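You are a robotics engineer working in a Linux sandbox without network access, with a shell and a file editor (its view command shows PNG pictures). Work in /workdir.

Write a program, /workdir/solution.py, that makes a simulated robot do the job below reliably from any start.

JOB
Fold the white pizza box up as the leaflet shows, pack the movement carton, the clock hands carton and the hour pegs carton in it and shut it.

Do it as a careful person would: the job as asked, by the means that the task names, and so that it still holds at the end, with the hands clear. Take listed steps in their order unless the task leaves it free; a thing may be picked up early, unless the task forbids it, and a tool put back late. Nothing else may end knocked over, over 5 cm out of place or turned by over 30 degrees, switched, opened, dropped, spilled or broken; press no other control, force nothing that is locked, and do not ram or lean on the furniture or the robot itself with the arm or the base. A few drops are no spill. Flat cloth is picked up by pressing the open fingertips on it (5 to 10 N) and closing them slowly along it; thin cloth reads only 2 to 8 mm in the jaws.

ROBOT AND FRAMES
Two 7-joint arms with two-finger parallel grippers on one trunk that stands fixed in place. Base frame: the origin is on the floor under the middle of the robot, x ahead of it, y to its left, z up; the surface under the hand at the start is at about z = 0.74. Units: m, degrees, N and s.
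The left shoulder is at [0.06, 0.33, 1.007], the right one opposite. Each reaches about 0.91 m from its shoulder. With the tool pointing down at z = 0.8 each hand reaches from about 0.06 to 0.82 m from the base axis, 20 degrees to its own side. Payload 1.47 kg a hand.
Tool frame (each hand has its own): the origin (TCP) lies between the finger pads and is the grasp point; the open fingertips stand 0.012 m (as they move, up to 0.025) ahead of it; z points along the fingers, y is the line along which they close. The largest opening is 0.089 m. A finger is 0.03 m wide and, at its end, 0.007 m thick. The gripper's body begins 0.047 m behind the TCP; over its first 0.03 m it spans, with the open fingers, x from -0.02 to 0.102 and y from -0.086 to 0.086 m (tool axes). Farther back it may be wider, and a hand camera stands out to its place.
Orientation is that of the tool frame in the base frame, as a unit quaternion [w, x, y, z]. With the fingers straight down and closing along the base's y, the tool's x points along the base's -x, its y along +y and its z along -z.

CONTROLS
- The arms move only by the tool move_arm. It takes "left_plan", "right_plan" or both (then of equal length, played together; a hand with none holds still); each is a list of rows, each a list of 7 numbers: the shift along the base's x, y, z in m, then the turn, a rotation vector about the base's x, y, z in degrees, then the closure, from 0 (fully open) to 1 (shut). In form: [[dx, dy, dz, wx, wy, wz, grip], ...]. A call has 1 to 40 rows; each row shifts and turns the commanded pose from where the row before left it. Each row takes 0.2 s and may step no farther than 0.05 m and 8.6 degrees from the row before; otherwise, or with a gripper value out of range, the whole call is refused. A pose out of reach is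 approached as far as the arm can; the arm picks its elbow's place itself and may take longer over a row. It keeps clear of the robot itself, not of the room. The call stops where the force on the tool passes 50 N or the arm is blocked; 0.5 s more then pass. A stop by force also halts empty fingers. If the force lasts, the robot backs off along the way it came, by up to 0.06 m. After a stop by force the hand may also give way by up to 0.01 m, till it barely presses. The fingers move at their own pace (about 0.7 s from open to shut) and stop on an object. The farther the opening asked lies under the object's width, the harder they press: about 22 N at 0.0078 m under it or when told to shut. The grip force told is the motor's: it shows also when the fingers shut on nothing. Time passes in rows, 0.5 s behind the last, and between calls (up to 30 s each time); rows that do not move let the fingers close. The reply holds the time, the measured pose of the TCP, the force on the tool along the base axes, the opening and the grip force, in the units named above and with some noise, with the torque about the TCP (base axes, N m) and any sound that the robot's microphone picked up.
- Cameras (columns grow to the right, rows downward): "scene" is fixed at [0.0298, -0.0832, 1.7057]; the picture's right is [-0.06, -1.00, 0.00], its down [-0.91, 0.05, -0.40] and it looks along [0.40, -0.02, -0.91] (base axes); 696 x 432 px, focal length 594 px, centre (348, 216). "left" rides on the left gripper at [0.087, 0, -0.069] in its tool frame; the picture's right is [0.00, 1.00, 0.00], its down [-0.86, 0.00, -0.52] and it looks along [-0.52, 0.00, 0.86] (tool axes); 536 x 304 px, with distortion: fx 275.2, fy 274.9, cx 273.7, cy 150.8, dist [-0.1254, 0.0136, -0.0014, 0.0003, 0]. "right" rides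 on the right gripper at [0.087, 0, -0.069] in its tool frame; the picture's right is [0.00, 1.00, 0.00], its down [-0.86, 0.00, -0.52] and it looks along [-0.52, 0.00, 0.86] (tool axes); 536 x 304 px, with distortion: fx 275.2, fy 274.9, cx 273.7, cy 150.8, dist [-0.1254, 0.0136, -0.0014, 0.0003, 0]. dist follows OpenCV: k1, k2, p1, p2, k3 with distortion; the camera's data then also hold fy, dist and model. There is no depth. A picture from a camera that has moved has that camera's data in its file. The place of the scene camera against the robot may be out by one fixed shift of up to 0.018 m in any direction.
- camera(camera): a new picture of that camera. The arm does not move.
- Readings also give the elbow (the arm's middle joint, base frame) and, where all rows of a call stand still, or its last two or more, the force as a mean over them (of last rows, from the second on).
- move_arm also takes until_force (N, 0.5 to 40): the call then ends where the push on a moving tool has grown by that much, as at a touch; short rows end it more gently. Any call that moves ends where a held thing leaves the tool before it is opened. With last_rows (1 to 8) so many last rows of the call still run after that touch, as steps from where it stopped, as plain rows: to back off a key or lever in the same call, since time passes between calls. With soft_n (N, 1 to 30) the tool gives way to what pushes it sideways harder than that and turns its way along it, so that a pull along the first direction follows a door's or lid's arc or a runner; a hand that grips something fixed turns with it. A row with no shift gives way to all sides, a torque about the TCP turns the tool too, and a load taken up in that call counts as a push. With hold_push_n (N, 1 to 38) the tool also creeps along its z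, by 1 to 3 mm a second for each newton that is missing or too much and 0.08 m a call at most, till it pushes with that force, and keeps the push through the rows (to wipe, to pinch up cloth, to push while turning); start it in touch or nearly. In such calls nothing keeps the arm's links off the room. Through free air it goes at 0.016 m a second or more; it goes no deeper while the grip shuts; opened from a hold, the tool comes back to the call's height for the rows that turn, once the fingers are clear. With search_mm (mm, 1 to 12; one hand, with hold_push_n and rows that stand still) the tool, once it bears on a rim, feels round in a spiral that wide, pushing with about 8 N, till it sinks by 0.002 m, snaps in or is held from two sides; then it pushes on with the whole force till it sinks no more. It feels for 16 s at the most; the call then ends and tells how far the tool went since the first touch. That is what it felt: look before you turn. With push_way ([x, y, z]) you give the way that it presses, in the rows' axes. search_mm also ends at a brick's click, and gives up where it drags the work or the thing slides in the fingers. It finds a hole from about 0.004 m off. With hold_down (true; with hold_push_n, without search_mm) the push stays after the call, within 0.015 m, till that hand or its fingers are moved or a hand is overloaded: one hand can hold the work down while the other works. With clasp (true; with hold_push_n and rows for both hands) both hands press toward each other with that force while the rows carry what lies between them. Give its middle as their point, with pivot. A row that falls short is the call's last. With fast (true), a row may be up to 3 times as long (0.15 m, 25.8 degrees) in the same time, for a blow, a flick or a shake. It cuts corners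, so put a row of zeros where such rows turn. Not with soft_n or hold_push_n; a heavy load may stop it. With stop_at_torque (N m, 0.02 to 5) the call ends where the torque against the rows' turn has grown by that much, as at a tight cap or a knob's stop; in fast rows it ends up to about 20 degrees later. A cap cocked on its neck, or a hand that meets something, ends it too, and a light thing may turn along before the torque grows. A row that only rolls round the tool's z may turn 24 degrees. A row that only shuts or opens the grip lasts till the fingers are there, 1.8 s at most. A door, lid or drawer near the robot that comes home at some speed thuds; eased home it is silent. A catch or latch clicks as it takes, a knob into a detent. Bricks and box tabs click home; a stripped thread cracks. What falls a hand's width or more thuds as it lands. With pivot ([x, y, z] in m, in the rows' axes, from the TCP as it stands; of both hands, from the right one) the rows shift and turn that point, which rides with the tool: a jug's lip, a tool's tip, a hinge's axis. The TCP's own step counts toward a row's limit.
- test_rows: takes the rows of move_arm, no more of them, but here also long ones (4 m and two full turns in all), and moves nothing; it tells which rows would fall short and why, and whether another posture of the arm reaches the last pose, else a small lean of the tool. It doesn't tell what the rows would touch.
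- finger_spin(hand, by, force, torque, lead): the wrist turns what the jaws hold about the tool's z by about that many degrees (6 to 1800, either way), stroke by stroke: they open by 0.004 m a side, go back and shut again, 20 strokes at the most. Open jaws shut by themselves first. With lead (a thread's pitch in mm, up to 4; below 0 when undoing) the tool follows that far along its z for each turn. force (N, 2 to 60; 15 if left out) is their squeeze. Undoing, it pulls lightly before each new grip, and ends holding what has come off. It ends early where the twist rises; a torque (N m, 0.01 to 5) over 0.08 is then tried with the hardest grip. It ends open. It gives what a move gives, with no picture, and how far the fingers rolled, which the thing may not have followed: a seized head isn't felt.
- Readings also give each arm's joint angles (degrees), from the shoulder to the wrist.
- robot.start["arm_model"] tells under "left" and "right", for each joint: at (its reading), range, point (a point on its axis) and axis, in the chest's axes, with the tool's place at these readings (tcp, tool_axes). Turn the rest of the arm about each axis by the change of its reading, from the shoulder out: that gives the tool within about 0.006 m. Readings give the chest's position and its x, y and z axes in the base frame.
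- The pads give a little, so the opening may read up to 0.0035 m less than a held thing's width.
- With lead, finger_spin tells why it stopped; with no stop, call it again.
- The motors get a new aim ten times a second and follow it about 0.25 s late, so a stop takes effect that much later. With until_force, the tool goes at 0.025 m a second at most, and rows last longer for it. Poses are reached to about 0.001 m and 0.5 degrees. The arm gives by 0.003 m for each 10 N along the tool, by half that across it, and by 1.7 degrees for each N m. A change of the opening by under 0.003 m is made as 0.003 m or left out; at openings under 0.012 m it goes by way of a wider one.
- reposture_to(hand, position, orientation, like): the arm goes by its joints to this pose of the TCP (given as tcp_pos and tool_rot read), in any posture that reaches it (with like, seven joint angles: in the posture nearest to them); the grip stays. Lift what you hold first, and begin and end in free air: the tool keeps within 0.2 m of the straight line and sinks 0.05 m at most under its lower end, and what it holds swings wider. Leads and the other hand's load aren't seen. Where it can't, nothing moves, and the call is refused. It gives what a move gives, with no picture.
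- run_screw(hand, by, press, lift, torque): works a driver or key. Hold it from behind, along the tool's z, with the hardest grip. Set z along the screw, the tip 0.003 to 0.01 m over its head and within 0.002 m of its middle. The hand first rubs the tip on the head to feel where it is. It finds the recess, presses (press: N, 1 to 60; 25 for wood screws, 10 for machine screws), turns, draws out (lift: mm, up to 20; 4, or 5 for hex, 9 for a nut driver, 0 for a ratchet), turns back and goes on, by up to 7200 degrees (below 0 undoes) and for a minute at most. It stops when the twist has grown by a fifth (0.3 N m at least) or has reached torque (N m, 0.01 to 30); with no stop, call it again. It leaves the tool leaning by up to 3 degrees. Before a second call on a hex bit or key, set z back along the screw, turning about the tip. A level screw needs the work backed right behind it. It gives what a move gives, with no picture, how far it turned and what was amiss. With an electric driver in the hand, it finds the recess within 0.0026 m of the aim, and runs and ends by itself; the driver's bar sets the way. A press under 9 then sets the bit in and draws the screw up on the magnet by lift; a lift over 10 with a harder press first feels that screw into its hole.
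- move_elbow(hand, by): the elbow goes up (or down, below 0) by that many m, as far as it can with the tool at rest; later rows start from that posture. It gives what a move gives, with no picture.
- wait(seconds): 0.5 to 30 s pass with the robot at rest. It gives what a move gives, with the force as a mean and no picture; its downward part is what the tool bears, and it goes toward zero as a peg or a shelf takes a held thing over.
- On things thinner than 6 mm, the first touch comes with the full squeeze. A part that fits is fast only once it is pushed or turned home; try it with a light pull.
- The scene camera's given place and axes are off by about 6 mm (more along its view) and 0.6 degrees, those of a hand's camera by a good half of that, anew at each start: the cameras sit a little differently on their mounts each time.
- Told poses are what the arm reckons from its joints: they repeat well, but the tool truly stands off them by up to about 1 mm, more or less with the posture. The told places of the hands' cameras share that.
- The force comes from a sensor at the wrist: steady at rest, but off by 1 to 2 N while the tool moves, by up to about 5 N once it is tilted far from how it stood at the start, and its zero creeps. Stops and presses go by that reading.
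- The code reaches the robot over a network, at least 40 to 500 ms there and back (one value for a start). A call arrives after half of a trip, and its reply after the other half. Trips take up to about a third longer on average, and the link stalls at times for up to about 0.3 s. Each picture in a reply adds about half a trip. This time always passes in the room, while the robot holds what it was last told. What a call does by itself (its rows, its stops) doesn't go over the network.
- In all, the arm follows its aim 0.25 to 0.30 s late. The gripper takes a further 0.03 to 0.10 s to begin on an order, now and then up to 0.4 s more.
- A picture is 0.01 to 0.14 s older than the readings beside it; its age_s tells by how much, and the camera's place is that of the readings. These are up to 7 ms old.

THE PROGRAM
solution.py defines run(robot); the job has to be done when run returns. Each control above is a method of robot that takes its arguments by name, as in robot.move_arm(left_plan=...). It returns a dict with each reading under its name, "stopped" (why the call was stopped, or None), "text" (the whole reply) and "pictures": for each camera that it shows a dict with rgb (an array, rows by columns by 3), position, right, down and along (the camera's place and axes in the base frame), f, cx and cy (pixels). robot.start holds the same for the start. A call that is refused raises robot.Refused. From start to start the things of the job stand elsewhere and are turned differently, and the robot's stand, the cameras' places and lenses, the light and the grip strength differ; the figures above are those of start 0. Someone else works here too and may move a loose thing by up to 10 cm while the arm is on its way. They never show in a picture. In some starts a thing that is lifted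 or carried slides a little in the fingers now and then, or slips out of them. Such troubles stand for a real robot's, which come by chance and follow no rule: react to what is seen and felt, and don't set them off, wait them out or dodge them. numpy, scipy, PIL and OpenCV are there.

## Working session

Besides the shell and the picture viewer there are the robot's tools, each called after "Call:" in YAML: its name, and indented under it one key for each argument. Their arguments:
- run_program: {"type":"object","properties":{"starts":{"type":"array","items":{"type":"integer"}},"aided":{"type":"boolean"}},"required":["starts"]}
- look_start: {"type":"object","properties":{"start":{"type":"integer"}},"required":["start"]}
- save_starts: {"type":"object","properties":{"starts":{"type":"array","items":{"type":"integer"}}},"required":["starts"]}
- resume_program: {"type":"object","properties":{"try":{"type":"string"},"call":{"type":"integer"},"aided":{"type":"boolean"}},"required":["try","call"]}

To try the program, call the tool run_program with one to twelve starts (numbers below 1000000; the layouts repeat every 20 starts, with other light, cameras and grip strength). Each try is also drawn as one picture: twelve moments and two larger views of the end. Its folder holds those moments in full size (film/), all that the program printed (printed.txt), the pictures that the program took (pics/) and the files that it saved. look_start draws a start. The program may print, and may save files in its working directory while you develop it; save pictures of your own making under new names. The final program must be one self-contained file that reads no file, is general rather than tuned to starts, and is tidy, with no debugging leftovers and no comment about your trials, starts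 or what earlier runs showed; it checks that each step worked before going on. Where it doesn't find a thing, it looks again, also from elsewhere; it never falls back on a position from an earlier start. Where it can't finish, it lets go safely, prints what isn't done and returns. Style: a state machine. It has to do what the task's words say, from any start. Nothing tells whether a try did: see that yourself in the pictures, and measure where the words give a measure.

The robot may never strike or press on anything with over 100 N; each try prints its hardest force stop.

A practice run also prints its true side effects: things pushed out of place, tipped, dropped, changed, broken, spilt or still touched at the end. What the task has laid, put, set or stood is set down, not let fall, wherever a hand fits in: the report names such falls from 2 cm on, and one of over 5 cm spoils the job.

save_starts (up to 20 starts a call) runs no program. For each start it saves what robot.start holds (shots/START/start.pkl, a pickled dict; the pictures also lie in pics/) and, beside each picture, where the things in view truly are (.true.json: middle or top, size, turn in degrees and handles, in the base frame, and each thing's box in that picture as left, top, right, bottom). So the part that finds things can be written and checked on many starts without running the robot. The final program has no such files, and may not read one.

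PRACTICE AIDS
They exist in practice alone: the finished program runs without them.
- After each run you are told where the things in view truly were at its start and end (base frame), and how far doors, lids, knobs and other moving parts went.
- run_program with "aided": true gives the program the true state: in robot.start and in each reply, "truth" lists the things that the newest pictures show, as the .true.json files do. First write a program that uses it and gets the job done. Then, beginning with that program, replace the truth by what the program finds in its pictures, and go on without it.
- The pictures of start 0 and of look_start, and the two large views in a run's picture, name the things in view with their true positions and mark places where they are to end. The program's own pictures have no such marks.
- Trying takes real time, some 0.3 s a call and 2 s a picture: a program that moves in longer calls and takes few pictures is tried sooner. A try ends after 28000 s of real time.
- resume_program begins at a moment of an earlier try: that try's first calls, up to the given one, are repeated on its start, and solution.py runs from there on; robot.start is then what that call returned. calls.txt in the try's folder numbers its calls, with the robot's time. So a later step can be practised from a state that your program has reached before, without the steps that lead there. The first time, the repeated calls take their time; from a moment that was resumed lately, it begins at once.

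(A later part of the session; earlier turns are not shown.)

```bash
cd /workdir; ls; wc -l src/*; cat src/a_geometry.py src/b_box.py
```

```text
dev
pics
runs
shots
solution.py
src
start0
v
  123 src/a_geometry.py
  113 src/b_box.py
   53 src/c_arm.py
  200 src/d_vision.py
  154 src/e_scene.py
  159 src/f_hand.py
  163 src/g_plan.py
  313 src/h_folds.py
  430 src/i_job.py
 1708 total
"""Fold the pizza box as its leaflet shows, pack the three cartons in it and shut it.

Lengths are in mm, angles in degrees, forces in N. World axes are the robot's base axes with
z = 0 on the table. Box axes start under the middle of the box's base: x points to the far
side, y to the front wall. A place is (x, y, yaw) on the table.
"""
import itertools
import math
import re
from collections import namedtuple

import cv2
import numpy as np
from scipy.optimize import least_squares
from scipy.spatial.transform import Rotation

X, Y, Z = np.eye(3)
TABLE = np.array([0.0, 0.0, 740.0])
FULL_OPENING = 88.8


class Trouble(Exception):
    """A step did not go as meant; the hands back off and look again."""


class Lost(Trouble):
    """The box is not where it was believed to be."""


# ---------------------------------------------------------------- geometry

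def vec(*values):
    return np.array(values, float)


def unit(a):
    return a / (np.linalg.norm(a, axis=-1, keepdims=True) + 1e-12)


def dot(a, b):
    return np.sum(a * b, axis=-1)


def cos(angle):
    return math.cos(math.radians(angle))


def sin(angle):
    return math.sin(math.radians(angle))


def wrap(angle, period=360):
    return (angle + period / 2) % period - period / 2


def heading(angle):
    return vec(cos(angle), sin(angle), 0)


def ramp(x, xs, ys):
    return float(np.interp(x, xs, ys))


def turn(axis, angle):
    """Rotation matrix about a unit axis."""
    k = np.array([[0, -axis[2], axis[1]], [axis[2], 0, -axis[0]], [-axis[1], axis[0], 0]])
    return np.eye(3) + sin(angle) * k + (1 - cos(angle)) * k @ k


def turn_by(rotation_vector):
    return turn(unit(rotation_vector), np.linalg.norm(rotation_vector))


def turn_of(matrix):
    return Rotation.from_matrix(matrix).as_rotvec(degrees=True)


def to_world(place, points):
    return points @ turn(Z, place[2]).T + vec(place[0], place[1], 0)


def to_local(place, points):
    return (points - vec(place[0], place[1], 0)) @ turn(Z, place[2])


def finger_reach(opening):
    """How far the fingertips stand ahead of the TCP: the fingers swing on 55 mm links."""
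    return np.sqrt(55 ** 2 - (opening / 2 - 9) ** 2) - 29.9


def tool_axes(camera, toward=X, lean=0):
    """Fingers down with the camera on the given side, then the wrist leant toward a side."""
    upright = np.column_stack([camera, np.cross(-Z, camera), -Z])
    return turn(np.cross(Z, toward), lean) @ upright


class Pose(namedtuple("Pose", "tcp axes opening")):
    """Where a hand is aimed, and how wide its fingers are asked to be."""

    @classmethod
    def of_tip(cls, at, axes, opening, point=(0, 0, 0)):
        """The pose that puts a point of the fingertips' plane (tool axes) at a spot."""
        return cls(vec(*at) - axes @ (vec(*point) + Z * finger_reach(opening)), axes, opening)

    def tip(self, point=(0, 0, 0)):
        return self.tcp + self.axes @ (vec(*point) + Z * finger_reach(self.opening))

    def shifted(self, by):
        return self._replace(tcp=self.tcp + by)

    def opened(self, opening):
        return self._replace(opening=opening)

    def turned(self, rotation, point):
        return Pose.of_tip(self.tip(point), rotation @ self.axes, self.opening, point)

    def in_world(self, place):
        return Pose(to_world(place, self.tcp), turn(Z, place[2]) @ self.axes, self.opening)

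    def in_local(self, place):
        return Pose(to_local(place, self.tcp), turn(Z, -place[2]) @ self.axes, self.opening)


# ---------------------------------------------------------------- the box's shape

HALF_CARD = 1.5
Panel = namedtuple("Panel", "parent hinge out outline cuts")


def make_panels():
    """Panels of the flat blank, parents first. An outline is convex; its first edge is the
    hinge, and cuts lists the edges that are cut rather than creased."""
    panels = {}

    def add(name, parent, out, outline, cuts):
        points = np.array([(x, y, HALF_CARD) for x, y in outline])
        panels[name] = Panel(parent, (points[0] + points[1]) / 2, out, points, cuts)

    def strip(y0, half0, y1, half1):
        return [(-half0, y0), (half0, y0), (half1, y1), (-half1, y1)]

    add("base", None, Y, strip(-91.6, 96.5, 91.5, 96.5), ())
    add("front wall", "base", Y, strip(91.5, 96.5, 140.5, 96.5), (1, 3))
    add("wall top", "front wall", Y, strip(140.5, 94.3, 147.6, 94.3), ())
    add("inner wall", "wall top", Y, strip(147.6, 93.8, 192.8, 91), (1, 2, 3))
    add("back wall", "base", -Y, strip(-91.6, 96.5, -140.7, 96.5), (1, 3))
    add("lid", "back wall", -Y, strip(-140.7, 92, -314, 92), ())
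    add("flap", "lid", -Y, strip(-314, 86, -354, 75), (1, 2, 3))
    for side, s in (("far", 1), ("near", -1)):
        def mirrored(*outline):
            return [(s * x, y) for x, y in outline]
        add(f"{side} side", "base", s * X,
            mirrored((96.5, -88), (96.5, 88), (145.5, 88), (145.5, -88)), (2,))
        add(f"{side} front ear", f"{side} side", Y,
            mirrored((99, 88), (143.4, 88), (143.4, 129), (134, 146.7), (99, 146.7)), (1, 2, 3, 4))
        add(f"{side} back ear", f"{side} side", -Y,
            mirrored((99, -88), (143.4, -88), (143.4, -129), (134, -146.7), (99, -146.7)),
            (1, 2, 3, 4))
        add(f"{side} wing", "lid", s * X,
            mirrored((92, -148), (92, -307), (131.4, -292), (131.4, -191), (120, -170), (107, -155)),
            (1, 2, 3, 4, 5))
    return panels


PANELS = make_panels()
NAMES = list(PANELS)


def outline_tables():
    """Each panel's edges as half planes, and evenly spread sample points along them."""
    most = max(len(panel.outline) for panel in PANELS.values())
    normals, limits = np.zeros((len(NAMES), most, 3)), np.full((len(NAMES), most), 1e6)
    samples = []
    for i, panel in enumerate(PANELS.values()):
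        for k, (a, b) in enumerate(zip(panel.outline, np.roll(panel.outline, -1, 0))):
            out = unit(np.cross(b - a, Z))
            out *= np.sign(out @ (a - panel.outline.mean(0)))
            normals[i, k], limits[i, k] = out, out @ a
            count = int(np.linalg.norm(b - a) / 6)
            samples += [(i, a + (b - a) * j / count, out, k in panel.cuts) for j in range(1, count)]
    panels, points, outs, cuts = map(np.array, zip(*samples))
    tabs = (points[:, 1] > 192) & (abs(abs(points[:, 0]) - 53) < 17)
    return normals, limits, panels, points + np.outer(tabs, 3.2 * Y), outs, cuts


EDGE_NORMALS, EDGE_LIMITS, SAMPLE_PANEL, SAMPLE_POINT, SAMPLE_OUT, SAMPLE_CUT = outline_tables()


class Box:
    """The box as it is believed to be: its place and the angle of each crease."""

    def __init__(self, place, angles=None):
        self.place = vec(*place)
        self.angles = dict.fromkeys(NAMES[1:], 0.0) | (angles or {})

    def but(self, angles=(), place=None):
        return Box(self.place if place is None else place, self.angles | dict(angles))

    def frames(self):
        """Per panel, the turn and shift that take flat blank coordinates to the world."""
        frames = {"base": (turn(Z, self.place[2]), vec(*self.place[:2], 0))}
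        for name, angle in self.angles.items():
            panel = PANELS[name]
            axes, origin = frames[panel.parent]
            fold = turn(np.cross(panel.out, Z), angle)
            frames[name] = (axes @ fold, origin + axes @ (panel.hinge - fold @ panel.hinge))
        return tuple(map(np.array, zip(*frames.values())))

    def points(self, panels=SAMPLE_PANEL, flat=SAMPLE_POINT):
        axes, origins = self.frames()
        return np.einsum("nij,nj->ni", axes[panels], flat) + origins[panels]

    def outlines(self):
        return [panel.outline @ axes.T + origin
                for panel, axes, origin in zip(PANELS.values(), *self.frames())]

    def hits(self, eye, targets, grow=0.0):
        """For each ray and panel, how far beyond its target the ray meets the panel (or inf)."""
        axes, origins = self.frames()
        start = np.einsum("pji,pj->pi", axes, eye - origins)[:, None]
        ways = unit(targets - eye) @ axes
        far = (HALF_CARD - start[..., 2]) / (ways[..., 2] + 1e-9)
        spots = start + far[..., None] * ways
        inside = (spots @ EDGE_NORMALS.transpose(0, 2, 1) < EDGE_LIMITS[:, None] + grow).all(-1)
        return np.where(inside & (far > 0), far - np.linalg.norm(targets - eye, axis=1), np.inf).T

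    def distance(self, points):
        """Roughly how far each point is from the nearest panel that stands up."""
        axes, origins = self.frames()
        standing = [outline[:, 2].max() > 12 for outline in self.outlines()]
        flat = (points.reshape(1, -1, 3) - origins[:, None]) @ axes
        beside = (flat @ EDGE_NORMALS.transpose(0, 2, 1) - EDGE_LIMITS[:, None]).max(-1).clip(0)
        gaps = np.hypot(beside, flat[..., 2] - HALF_CARD)[standing]
        return gaps.min(0, initial=1e3).reshape(points.shape[:-1])
```

```bash
cd /workdir; cat src/i_job.py
```

```text
# ---------------------------------------------------------------- both hands at the box

class Job:
    """The robot, and all that is believed about the things on the table."""

    def __init__(self, robot):
        self.robot, self.reply = robot, robot.start
        self.box = self.around = None
        self.guesses = [{}]
        self.cartons = {}
        self.hands = [Hand(self, "left"), Hand(self, "right")]
        self.planner = Planner(self)

    def call(self, method, **arguments):
        self.reply = getattr(self.robot, method)(**arguments)
        return self.reply

    def rest_pose(self, hand):
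        return Pose.of_tip((330, 500 * hand.side, 220), tool_axes(heading(32 * hand.side)), 0)

    def fly(self, goals):
        for hand, poses in self.planner.routes(goals):
            hand.play(poses, step=48, swing=8.4)

    def high_views(self):
        views = []
        for x, camera in ((380, 200), (420, 20)):
            self.fly({hand: Pose.of_tip((x, 210 * hand.side, 310), tool_axes(heading(camera * hand.side)), 0)
                      for hand in self.hands})
            views += [hand.view() for hand in self.hands]
        return views

    def view_pose(self, hand, spot, camera):
        """A pose over a spot in the world, or as near as the arm gets; camera counts from the
        arm's own direction."""
        bearing, far = hand.bearing(spot), np.clip(np.linalg.norm((spot - hand.shoulder)[:2]), 300, 640)
        tip = (*(hand.shoulder + far * heading(bearing))[:2], spot[2])
        return Pose.of_tip(tip, tool_axes(heading(bearing + camera)), 0)

    def look(self, *hands):
        """Bring the belief about the box up to date from where these hands are."""
        views = [hand.view() for hand in hands]
        box = read_box(views, self.box, self.guesses)
        if box is None:
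            raise Lost("the box is not where it was")
        self.box = box
        return views

    def find_again(self):
        views = self.high_views()
        box = find_box(views, self.box)
        self.box = box and read_box(views, box, self.guesses) or self.box

    def slide_box(self, place):
        """Press on the card with open fingers and slide the box to a place."""
        choices = [Choice(hand, [Pose.of_tip((0, y, 3), tool_axes(camera, toward, lean), 80)], lean / 4, None)
                   for hand in self.hands for y in (-40, -120, -180) for camera in (X, Y, -X, -Y)
                   for toward, lean in ((X, 0), (camera, 20), (-camera, 20))]
        choices = [c for c in choices if self.is_free(c.poses[0], [self.box])]
        margins = self.planner.margins_of(choices, np.array([self.box.place, place])).min(0)
        hand, (pose,), *_ = choices[np.argmax(margins.clip(max=AMPLE) - [c.cost for c in choices])]
        self.fly({other: self.rest_pose(other) for other in self.hands if other is not hand})
        self.fly({hand: withdrawn(pose).in_world(self.box.place)})
        self.look(hand)
        hand.come_down_on(pose)
        hand.move([hand.aim] * 2, push=-10 * Z)
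        start, change = hand.aim, place - self.box.place
        change[2] = wrap(change[2])
        hand.play([start.in_world(self.box.place + share * change) for share in np.linspace(0, 1, 6)[1:]],
                  step=12, swing=4, hold_push_n=10, push_way=[0, 0, -1])
        self.box = self.box.but(place=place)
        hand.lift_off()
        self.look(hand)

    def is_free(self, pose, boxes):
        """Whether a hand at a pose in box axes keeps off all that stands up and all that is packed."""
        balls = arm_balls(*pose, pose.tcp, pose.tcp)[:HAND]
        packed = [carton for carton in CARTONS if carton.name in self.cartons and is_packed(self, carton)]
        return (all((box.but(place=(0, 0, 0)).distance(balls) - RADII[:HAND]).min() > 0 for box in boxes)
                and not (packed and pose.tip()[1] > -95))

    def works(self, ways, poses_of):
        """Each hand with each way to do a piece of work."""
        return [Choice(hand, [raised(poses[0]), *poses], 0, way)
                for way in ways for poses in [poses_of(way)] for hand in self.hands]

    def holds(self, spots, passing):
        """Each way to hold the box down at one of the spots while creases pass these angles."""
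        boxes = [self.box] + [self.box.but(angles) for angles in passing]
        choices = []
        for (rank, spot), way, lean, side in itertools.product(enumerate(spots), range(0, 360, 30), (12, 24, 35), (1, -1)):
            pose = Pose.of_tip((*spot, 3 + lean / 12), tool_axes(heading(way + 90 * side), heading(way), lean), 0)
            if self.is_free(pose, boxes):
                choices += [Choice(hand, [withdrawn(pose), pose], lean / 8 + rank / 2, None) for hand in self.hands]
        return choices

    def arrange(self, works, holds):
        """Plan a piece of work, and slide the box to where it can be done."""
        for _ in range(4):
            plan = self.planner.best(works, holds)
            if plan.margin < -15:
                break
            if plan.place is self.box.place:
                return plan
            self.slide_box(plan.place)
        raise Trouble("there is no room to work")

    def prepare(self, works, holds, force):
        """Hold the box down with one hand and bring the other over its work."""
        plan = self.arrange(works, holds)
        self.fly({choice.hand: choice.poses[0].in_world(self.box.place) for choice in (plan.hold, plan.work)})
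        self.look(*self.hands)
        if np.linalg.norm((self.box.place - plan.place)[:2]) > 25:
            raise Trouble("the box has moved")
        plan.hold.hand.hold(plan.hold.poses[1], force)
        self.look(plan.work.hand)
        return plan.work.hand, plan.work.detail

    def let_go(self):
        for hand in self.hands:
            if hand.holding:
                hand.lift_off()

    def back_off(self):
        """Take both hands straight up out of whatever they were doing."""
        for hand in self.hands:
            if not hand.holding:
                pose = hand.now.opened(hand.opening)
                if hand.opening < hand.now.opening - 2:
                    pose = pose.opened(min(hand.now.opening + 12, FULL_OPENING))
                    hand.play([pose] * 3)
                hand.play([raised(pose)], step=15)
        self.let_go()


# ---------------------------------------------------------------- the steps
#
# Each step does its work, looks at the result and says whether it is good. It may be entered
# again at any time, and then goes on from what it sees.

def spread(name, low, high):
    return [{name: angle} for angle in range(low, high + 1, 4)]


def survey(job):
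    """Find the blank and all around it, and calibrate the hand cameras on the blank's outline."""
    job.box = job.around = None
    for hand in job.hands:
        hand.mount[:] = 0
    views = job.high_views()
    job.box = find_box(views, Box((0, 0, 0)))
    if job.box is None:
        return False
    job.around = Surroundings(views, job.box)
    for camera in (90, -90):
        job.fly({hand: job.view_pose(hand, to_world(job.box.place, vec(0, y, 150)), camera * hand.side)
                 for hand, y in zip(job.hands, (120, -240))})
        views += [hand.view() for hand in job.hands]
    job.box = fit_box(views, job.box, {}, (14, 10, 7, 4, 2.5, 2.5), mounts=[hand.mount for hand in job.hands])[0]
    job.around = Surroundings(views[:4], job.box)
    for carton in CARTONS:
        sighting = find_carton(views, carton, (12,))
        if sighting:
            job.cartons[carton.name] = sighting
    return all(share_seen(views[k:k + 2], job.box) > 0.6 for k in range(0, len(views), 2))


def raise_flap(job, name, hinge, out, length, spots, goal, most):
    """Crease a side, a wing or the lid's flap till it rests at about the goal angle."""
    def poses(flap):
        return [flap.ready_pose(FLAP_SCOOP), flap.arc_pose(50), flap.arc_pose(100), flap.press_pose(15),
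                flap.press_pose(150 if most else 80)]

    job.guesses = spread(name, 0, 120)
    hand, flap = job.prepare(job.works([Flap(hinge, out, length, side) for side in (1, -1)], poses),
                             job.holds(spots, [{name: angle} for angle in (60, 100, 125, 155)]), 30)
    bent = 100
    if job.box.angles[name] < 25:
        lift_flap(hand, flap, FLAP_SCOOP._replace(force=8 + 2 * job.tries), bent)
        hand.move([raised(flap.press_pose(15))])
        job.look(hand)
    for _ in range(3):
        if not 25 < job.box.angles[name] < goal - 4:
            break
        bent = overbend(hand, flap, min(bent + (goal - job.box.angles[name]) / SET_SHARE, 168), most)
        hand.move([raised(flap.press_pose(15))])
        job.look(hand)
    return job.box.angles[name] > goal - 7


def raise_side(job, side, out):
    spots = [(x * out[0], y) for y in (0, 35, -35) for x in (0, -20, -40)]
    return raise_flap(job, f"{side} side", 96.5 * out, out, 49.1, spots, 90, 30)


def raise_wing(job, side, out):
    spots = [(x * out[0], y) for y in (-215, -180) for x in (-35, 0)]
    return raise_flap(job, f"{side} wing", 92 * out - 247 * Y, out, 39.4, spots, 95, 15)


def raise_lid_flap(job):
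    return raise_flap(job, "flap", -314 * Y, -Y, 40, [(0, -200), (0, -175), (0, -155)], 45, 15)


def fold_ear(job, name, across, end):
    job.guesses = spread(name, 0, 120)
    spots = [(x * across[0], y * end[1]) for x, y in ((0, -20), (0, -50), (-40, -50))]
    hand, ear = job.prepare(
        job.works([Ear(across, end, camera) for camera in (X, Y, -X, -Y)],
                  lambda ear: [ear.pose(angle) for angle in (-45, 20, 90, 155)]),
        job.holds(spots, [{name: angle} for angle in (90, 125, 155)]), 18)
    if job.box.angles[name] < 78:
        turn_ear_in(hand, ear, 150 + 5 * job.tries)
        hand.move([raised(ear.pose(45))])
        job.look(hand)
    return job.box.angles[name] > 74


def strip_angles(wall, top, inner):
    return {"front wall": wall, "wall top": top, "inner wall": inner}


def fold_front_wall(job):
    """Raise the front wall, roll the inner wall over the ears and lock its tabs in the floor."""
    def poses(strip):
        return [strip.ready_pose(STRIP_SCOOP), strip.knee_pose(88, 48, 0, 12), strip.curl_pose(89, 174),
                strip.wall_pose(46, 67), strip.jaw_pose(90, 15), strip.jaw_pose(180, -12, 72)]

    def knee():
        return job.box.angles["wall top"] + job.box.angles["inner wall"]

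    def look():
        hand.move([Pose.of_tip((0, 130, 150), strip.axes(0), hand.opening)])
        job.look(hand)

    job.guesses = ([strip_angles(0, 0, 0), strip_angles(89, 92, 87), strip_angles(89, 70, 104)]
                   + [strip_angles(wall, knee * 0.6, knee * 0.4) for wall in range(10, 91, 8) for knee in range(0, 151, 15)])
    hand, strip = job.prepare(job.works([Strip(91.5 * Y, Y, 101.1, side) for side in (-1, 1)], poses),
                              job.holds([(0, -55), (35, -50), (-35, -50)], []), 30)
    if job.box.angles["front wall"] < 25:
        crease_strip(hand, strip, STRIP_SCOOP._replace(force=5 + 2 * job.tries))
        look()
    if job.box.angles["front wall"] > 25 and knee() < 65:
        curl_strip(hand, strip)
        look()
    if 65 <= knee() < 155:
        roll_strip(hand, strip)
        look()
    if knee() < 155:
        return False
    thickness, height = lock_strip(hand, strip)
    look()
    return thickness < 13 and height < 52.5 and job.box.angles["front wall"] > 85


def is_packed(job, carton):
    x, y, yaw = job.cartons[carton.name].place
    off = to_local(carton.spot, to_local(job.box.place, vec(x, y, 0)))
    askew = wrap(yaw - job.box.place[2] - carton.spot[2], 90 if carton.size[0] == carton.size[1] else 180)
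    return abs(off[0]) < 12 and abs(off[1]) < 7 and abs(askew) < 10


def grip_pose(carton, place, height, spare):
    return Pose.of_tip((*place[:2], height), tool_axes(heading(place[2])), carton.size[1] + spare)


def pack(job, carton):
    """Take a carton from where it lies and set it down at its spot in the box."""
    def quarters(place):
        return [place + vec(0, 0, angle) for angle in range(0, 360, 90 if carton.size[0] == carton.size[1] else 180)]

    job.guesses = [{}]
    if carton.name not in job.cartons:
        sighting = find_carton(job.high_views(), carton)
        if sighting is None:
            return False
        job.cartons[carton.name] = sighting
    picks = [Choice(hand, [grip_pose(carton, place, height, 16) for height in (HOVER, 12)], 0, place)
             for hand in job.hands for place in quarters(job.cartons[carton.name].place)]
    pick = max(picks, key=lambda pick: job.planner.reach(pick.hand, pick.poses))
    hand = pick.hand
    plan = job.arrange([Choice(hand, [grip_pose(carton, spot, height, 12) for height in (HOVER, 5)], 0, spot)
                        for spot in quarters(carton.spot)], [])
    job.fly({other: job.rest_pose(other) for other in job.hands if other is not hand})
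    job.fly({hand: plan.work.poses[0].in_world(job.box.place)})
    job.look(hand)
    job.fly({hand: pick.poses[0]})
    views = [hand.view()]

    def sight(floors):
        sighting = find_carton(views, carton, floors)
        if sighting is None:
            job.cartons.pop(carton.name, None)
            raise Trouble(f"the {carton.name} is not where it was")
        job.cartons[carton.name] = sighting
        return min(quarters(sighting.place), key=lambda place: abs(wrap(place[2] - pick.detail[2])))

    place = sight((0, 12))
    hand.play([grip_pose(carton, place, height, 16) for height in (HOVER, 60)])
    if not hand.play([grip_pose(carton, place, -4, 16)], step=4, until_force=3) or hand.now.tip()[2] > 17:
        raise Trouble(f"the fingers did not get down beside the {carton.name}")
    floor = hand.now.tip()[2]
    place = sight((floor,))
    grip = grip_pose(carton, place, floor + 2.5, -3)
    hand.play([grip.opened(carton.size[1] + 16)] + [grip] * 4)
    if abs(hand.now.opening - carton.size[1]) > 5 or hand.reading("grasp_force") < 4:
        raise Trouble(f"the fingers missed the {carton.name}")
    over = grip_pose(carton, plan.work.detail, 68, -3)
    goal = over.in_world(job.box.place)
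    del job.cartons[carton.name]
    hand.play([raised(grip, 68)] + sweep(raised(grip, 68), goal, hand.roll() - arm_posture(hand.shoulder, *goal[:2])[2]),
              carrying=True)
    hand.move([over.shifted(-48 * Z)], step=8, until_force=3, carrying=True)
    hand.shift(-22 * Z, step=3, until_force=2, carrying=True)
    if hand.pose.tip()[2] > 16:
        raise Trouble(f"the {carton.name} came down on something")
    hand.move([hand.aim.opened(carton.size[1] + 12)] * 3)
    hand.move([raised(hand.aim)])
    views = job.look(hand)
    sight((3,))
    return is_packed(job, carton)


def floor_holds(job):
    """Ways to hold the packed box down by its floor, between the cartons."""
    return [Choice(job.hands[0], [withdrawn(pose), pose], cost, None)
            for camera, cost in ((Y, 0), (X, 4), (-X, 4))
            for pose in [Pose.of_tip((-22, 55, 4.5), tool_axes(camera, Y, 18), 0)]]


def lid_guesses():
    return [{"back wall": back, "lid": lid} for back in range(0, 91, 5) for lid in (0, 8)]


def crease_back_wall(job):
    job.guesses = lid_guesses()
    flap = job.box.angles["flap"]
    works = job.works((X, -X), lambda camera: [hook_pose(camera, lift, flap) for lift in (0, 35, 70, 100)])
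    hand, camera = job.prepare(works, floor_holds(job), 14)
    if job.box.angles["back wall"] < 20:
        hook_lid(hand, camera, flap)
        job.look(hand)
    return job.box.angles["back wall"] > 20


def shut_lid(job):
    """One hand pushes the lid over and then backs the box; the other tucks the flap in."""
    front, back = job.hands
    job.guesses = lid_guesses()
    ready = Pose.of_tip((0, -380, 170), tool_axes(-Y, -Y, 42), 0)
    job.prepare([Choice(back, [ready, raise_pose(24), raise_pose(127), stop_pose(-94, 7)], 0, None)], floor_holds(job), 14)
    lift = job.box.angles["back wall"] - 10
    back.move([shove_pose(*back_and_lid(lift), 42, -25)])
    back.move([raise_pose(lift)], step=20)
    back.move([raise_pose(angle) for angle in np.linspace(lift, 127, 22)[1:]])
    front.shift(vec(0, 22, 68), step=20)
    job.box = job.box.but({"back wall": 90, "lid": 35})
    job.guesses = spread("lid", 24, 84)
    park = Pose.of_tip((0, 200, 200), tool_axes(X, Y, 15), 50)
    front.move(sweep(front.aim, park, 0))
    job.look(front)
    back.move([lower_pose(lid) for lid in np.linspace(37, 68, 12)[1:]], step=10)
    job.look(front)
    flap = job.box.angles["flap"]
    front.move([catch_pose(X, flap).shifted(25 * Z)])
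    front.move([catch_pose(X, flap + 5)], step=6)
    back.shift(vec(0, -20, 20), step=10)
    back.move([stop_pose(-135, 80), stop_pose(-118, 8)])
    back.move([stop_pose(-94, 7)], step=5)
    stations = np.array([(68, flap + 3), (70.5, 78), (73, 100), (75, 120), (80, 118)])
    front.move([tuck_pose(X, *between) for a, b in zip(stations, stations[1:]) for between in np.linspace(a, b, 5)[1:]])
    front.shift(vec(0, 16, 3), step=4)
    front.shift(60 * Z, step=10)
    front.move([Pose.of_tip((0, 55, height), tool_axes(X), 0) for height in (150, 88)])
    front.move([Pose.of_tip((0, 60, 52), tool_axes(X), 0)], step=4)
    job.call("wait", seconds=3)
    front.shift(120 * Z, step=20)
    back.shift(vec(0, -40, 60))
    job.box = job.box.but({"back wall": 88, "lid": 92, "flap": 88})
    job.guesses = spread("lid", 60, 96)
    job.look(front)
    return job.box.angles["back wall"] + job.box.angles["lid"] > 176


# ---------------------------------------------------------------- the state machine

State = namedtuple("State", "name step arguments")
SIDES, ENDS = (("near", -X), ("far", X)), (("front", Y), ("back", -Y))
STATES = [
    State("find the things", survey, ()),
    *(State(f"raise the {side} side", raise_side, (side, out)) for side, out in SIDES),
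    *(State(f"turn in the {side} {end} ear", fold_ear, (f"{side} {end} ear", across, way))
      for end, way in ENDS for side, across in SIDES),
    State("fold and lock the front wall", fold_front_wall, ()),
    *(State(f"raise the {side} wing", raise_wing, (side, out)) for side, out in SIDES),
    State("raise the lid's flap", raise_lid_flap, ()),
    *(State(f"pack the {carton.name}", pack, (carton,)) for carton in CARTONS),
    State("crease the back wall", crease_back_wall, ()),
    State("shut the lid", shut_lid, ()),
]
MOST_TRIES = 5


def attempt(job, state):
    """Run a state once. True if it reached its goal; either way the hands end off the box."""
    try:
        done = state.step(job, *state.arguments)
        job.let_go()
        return done
    except (Trouble, job.robot.Refused) as trouble:
        print(f"{state.name}: {trouble}")
        job.back_off()
        if isinstance(trouble, Lost):
            job.find_again()
        return False


def run(robot):
    job = Job(robot)
    index, job.tries = 0, 1
    while index < len(STATES) and job.tries <= MOST_TRIES:
        if attempt(job, STATES[index]):
            index, job.tries = index + 1, 1
        else:
            job.tries += 1
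    job.fly({hand: job.rest_pose(hand) for hand in job.hands})
    if index < len(STATES):
        print("Not done:", ", ".join(state.name for state in STATES[index:]))
    else:
        print("The box is folded, packed and shut.")
```

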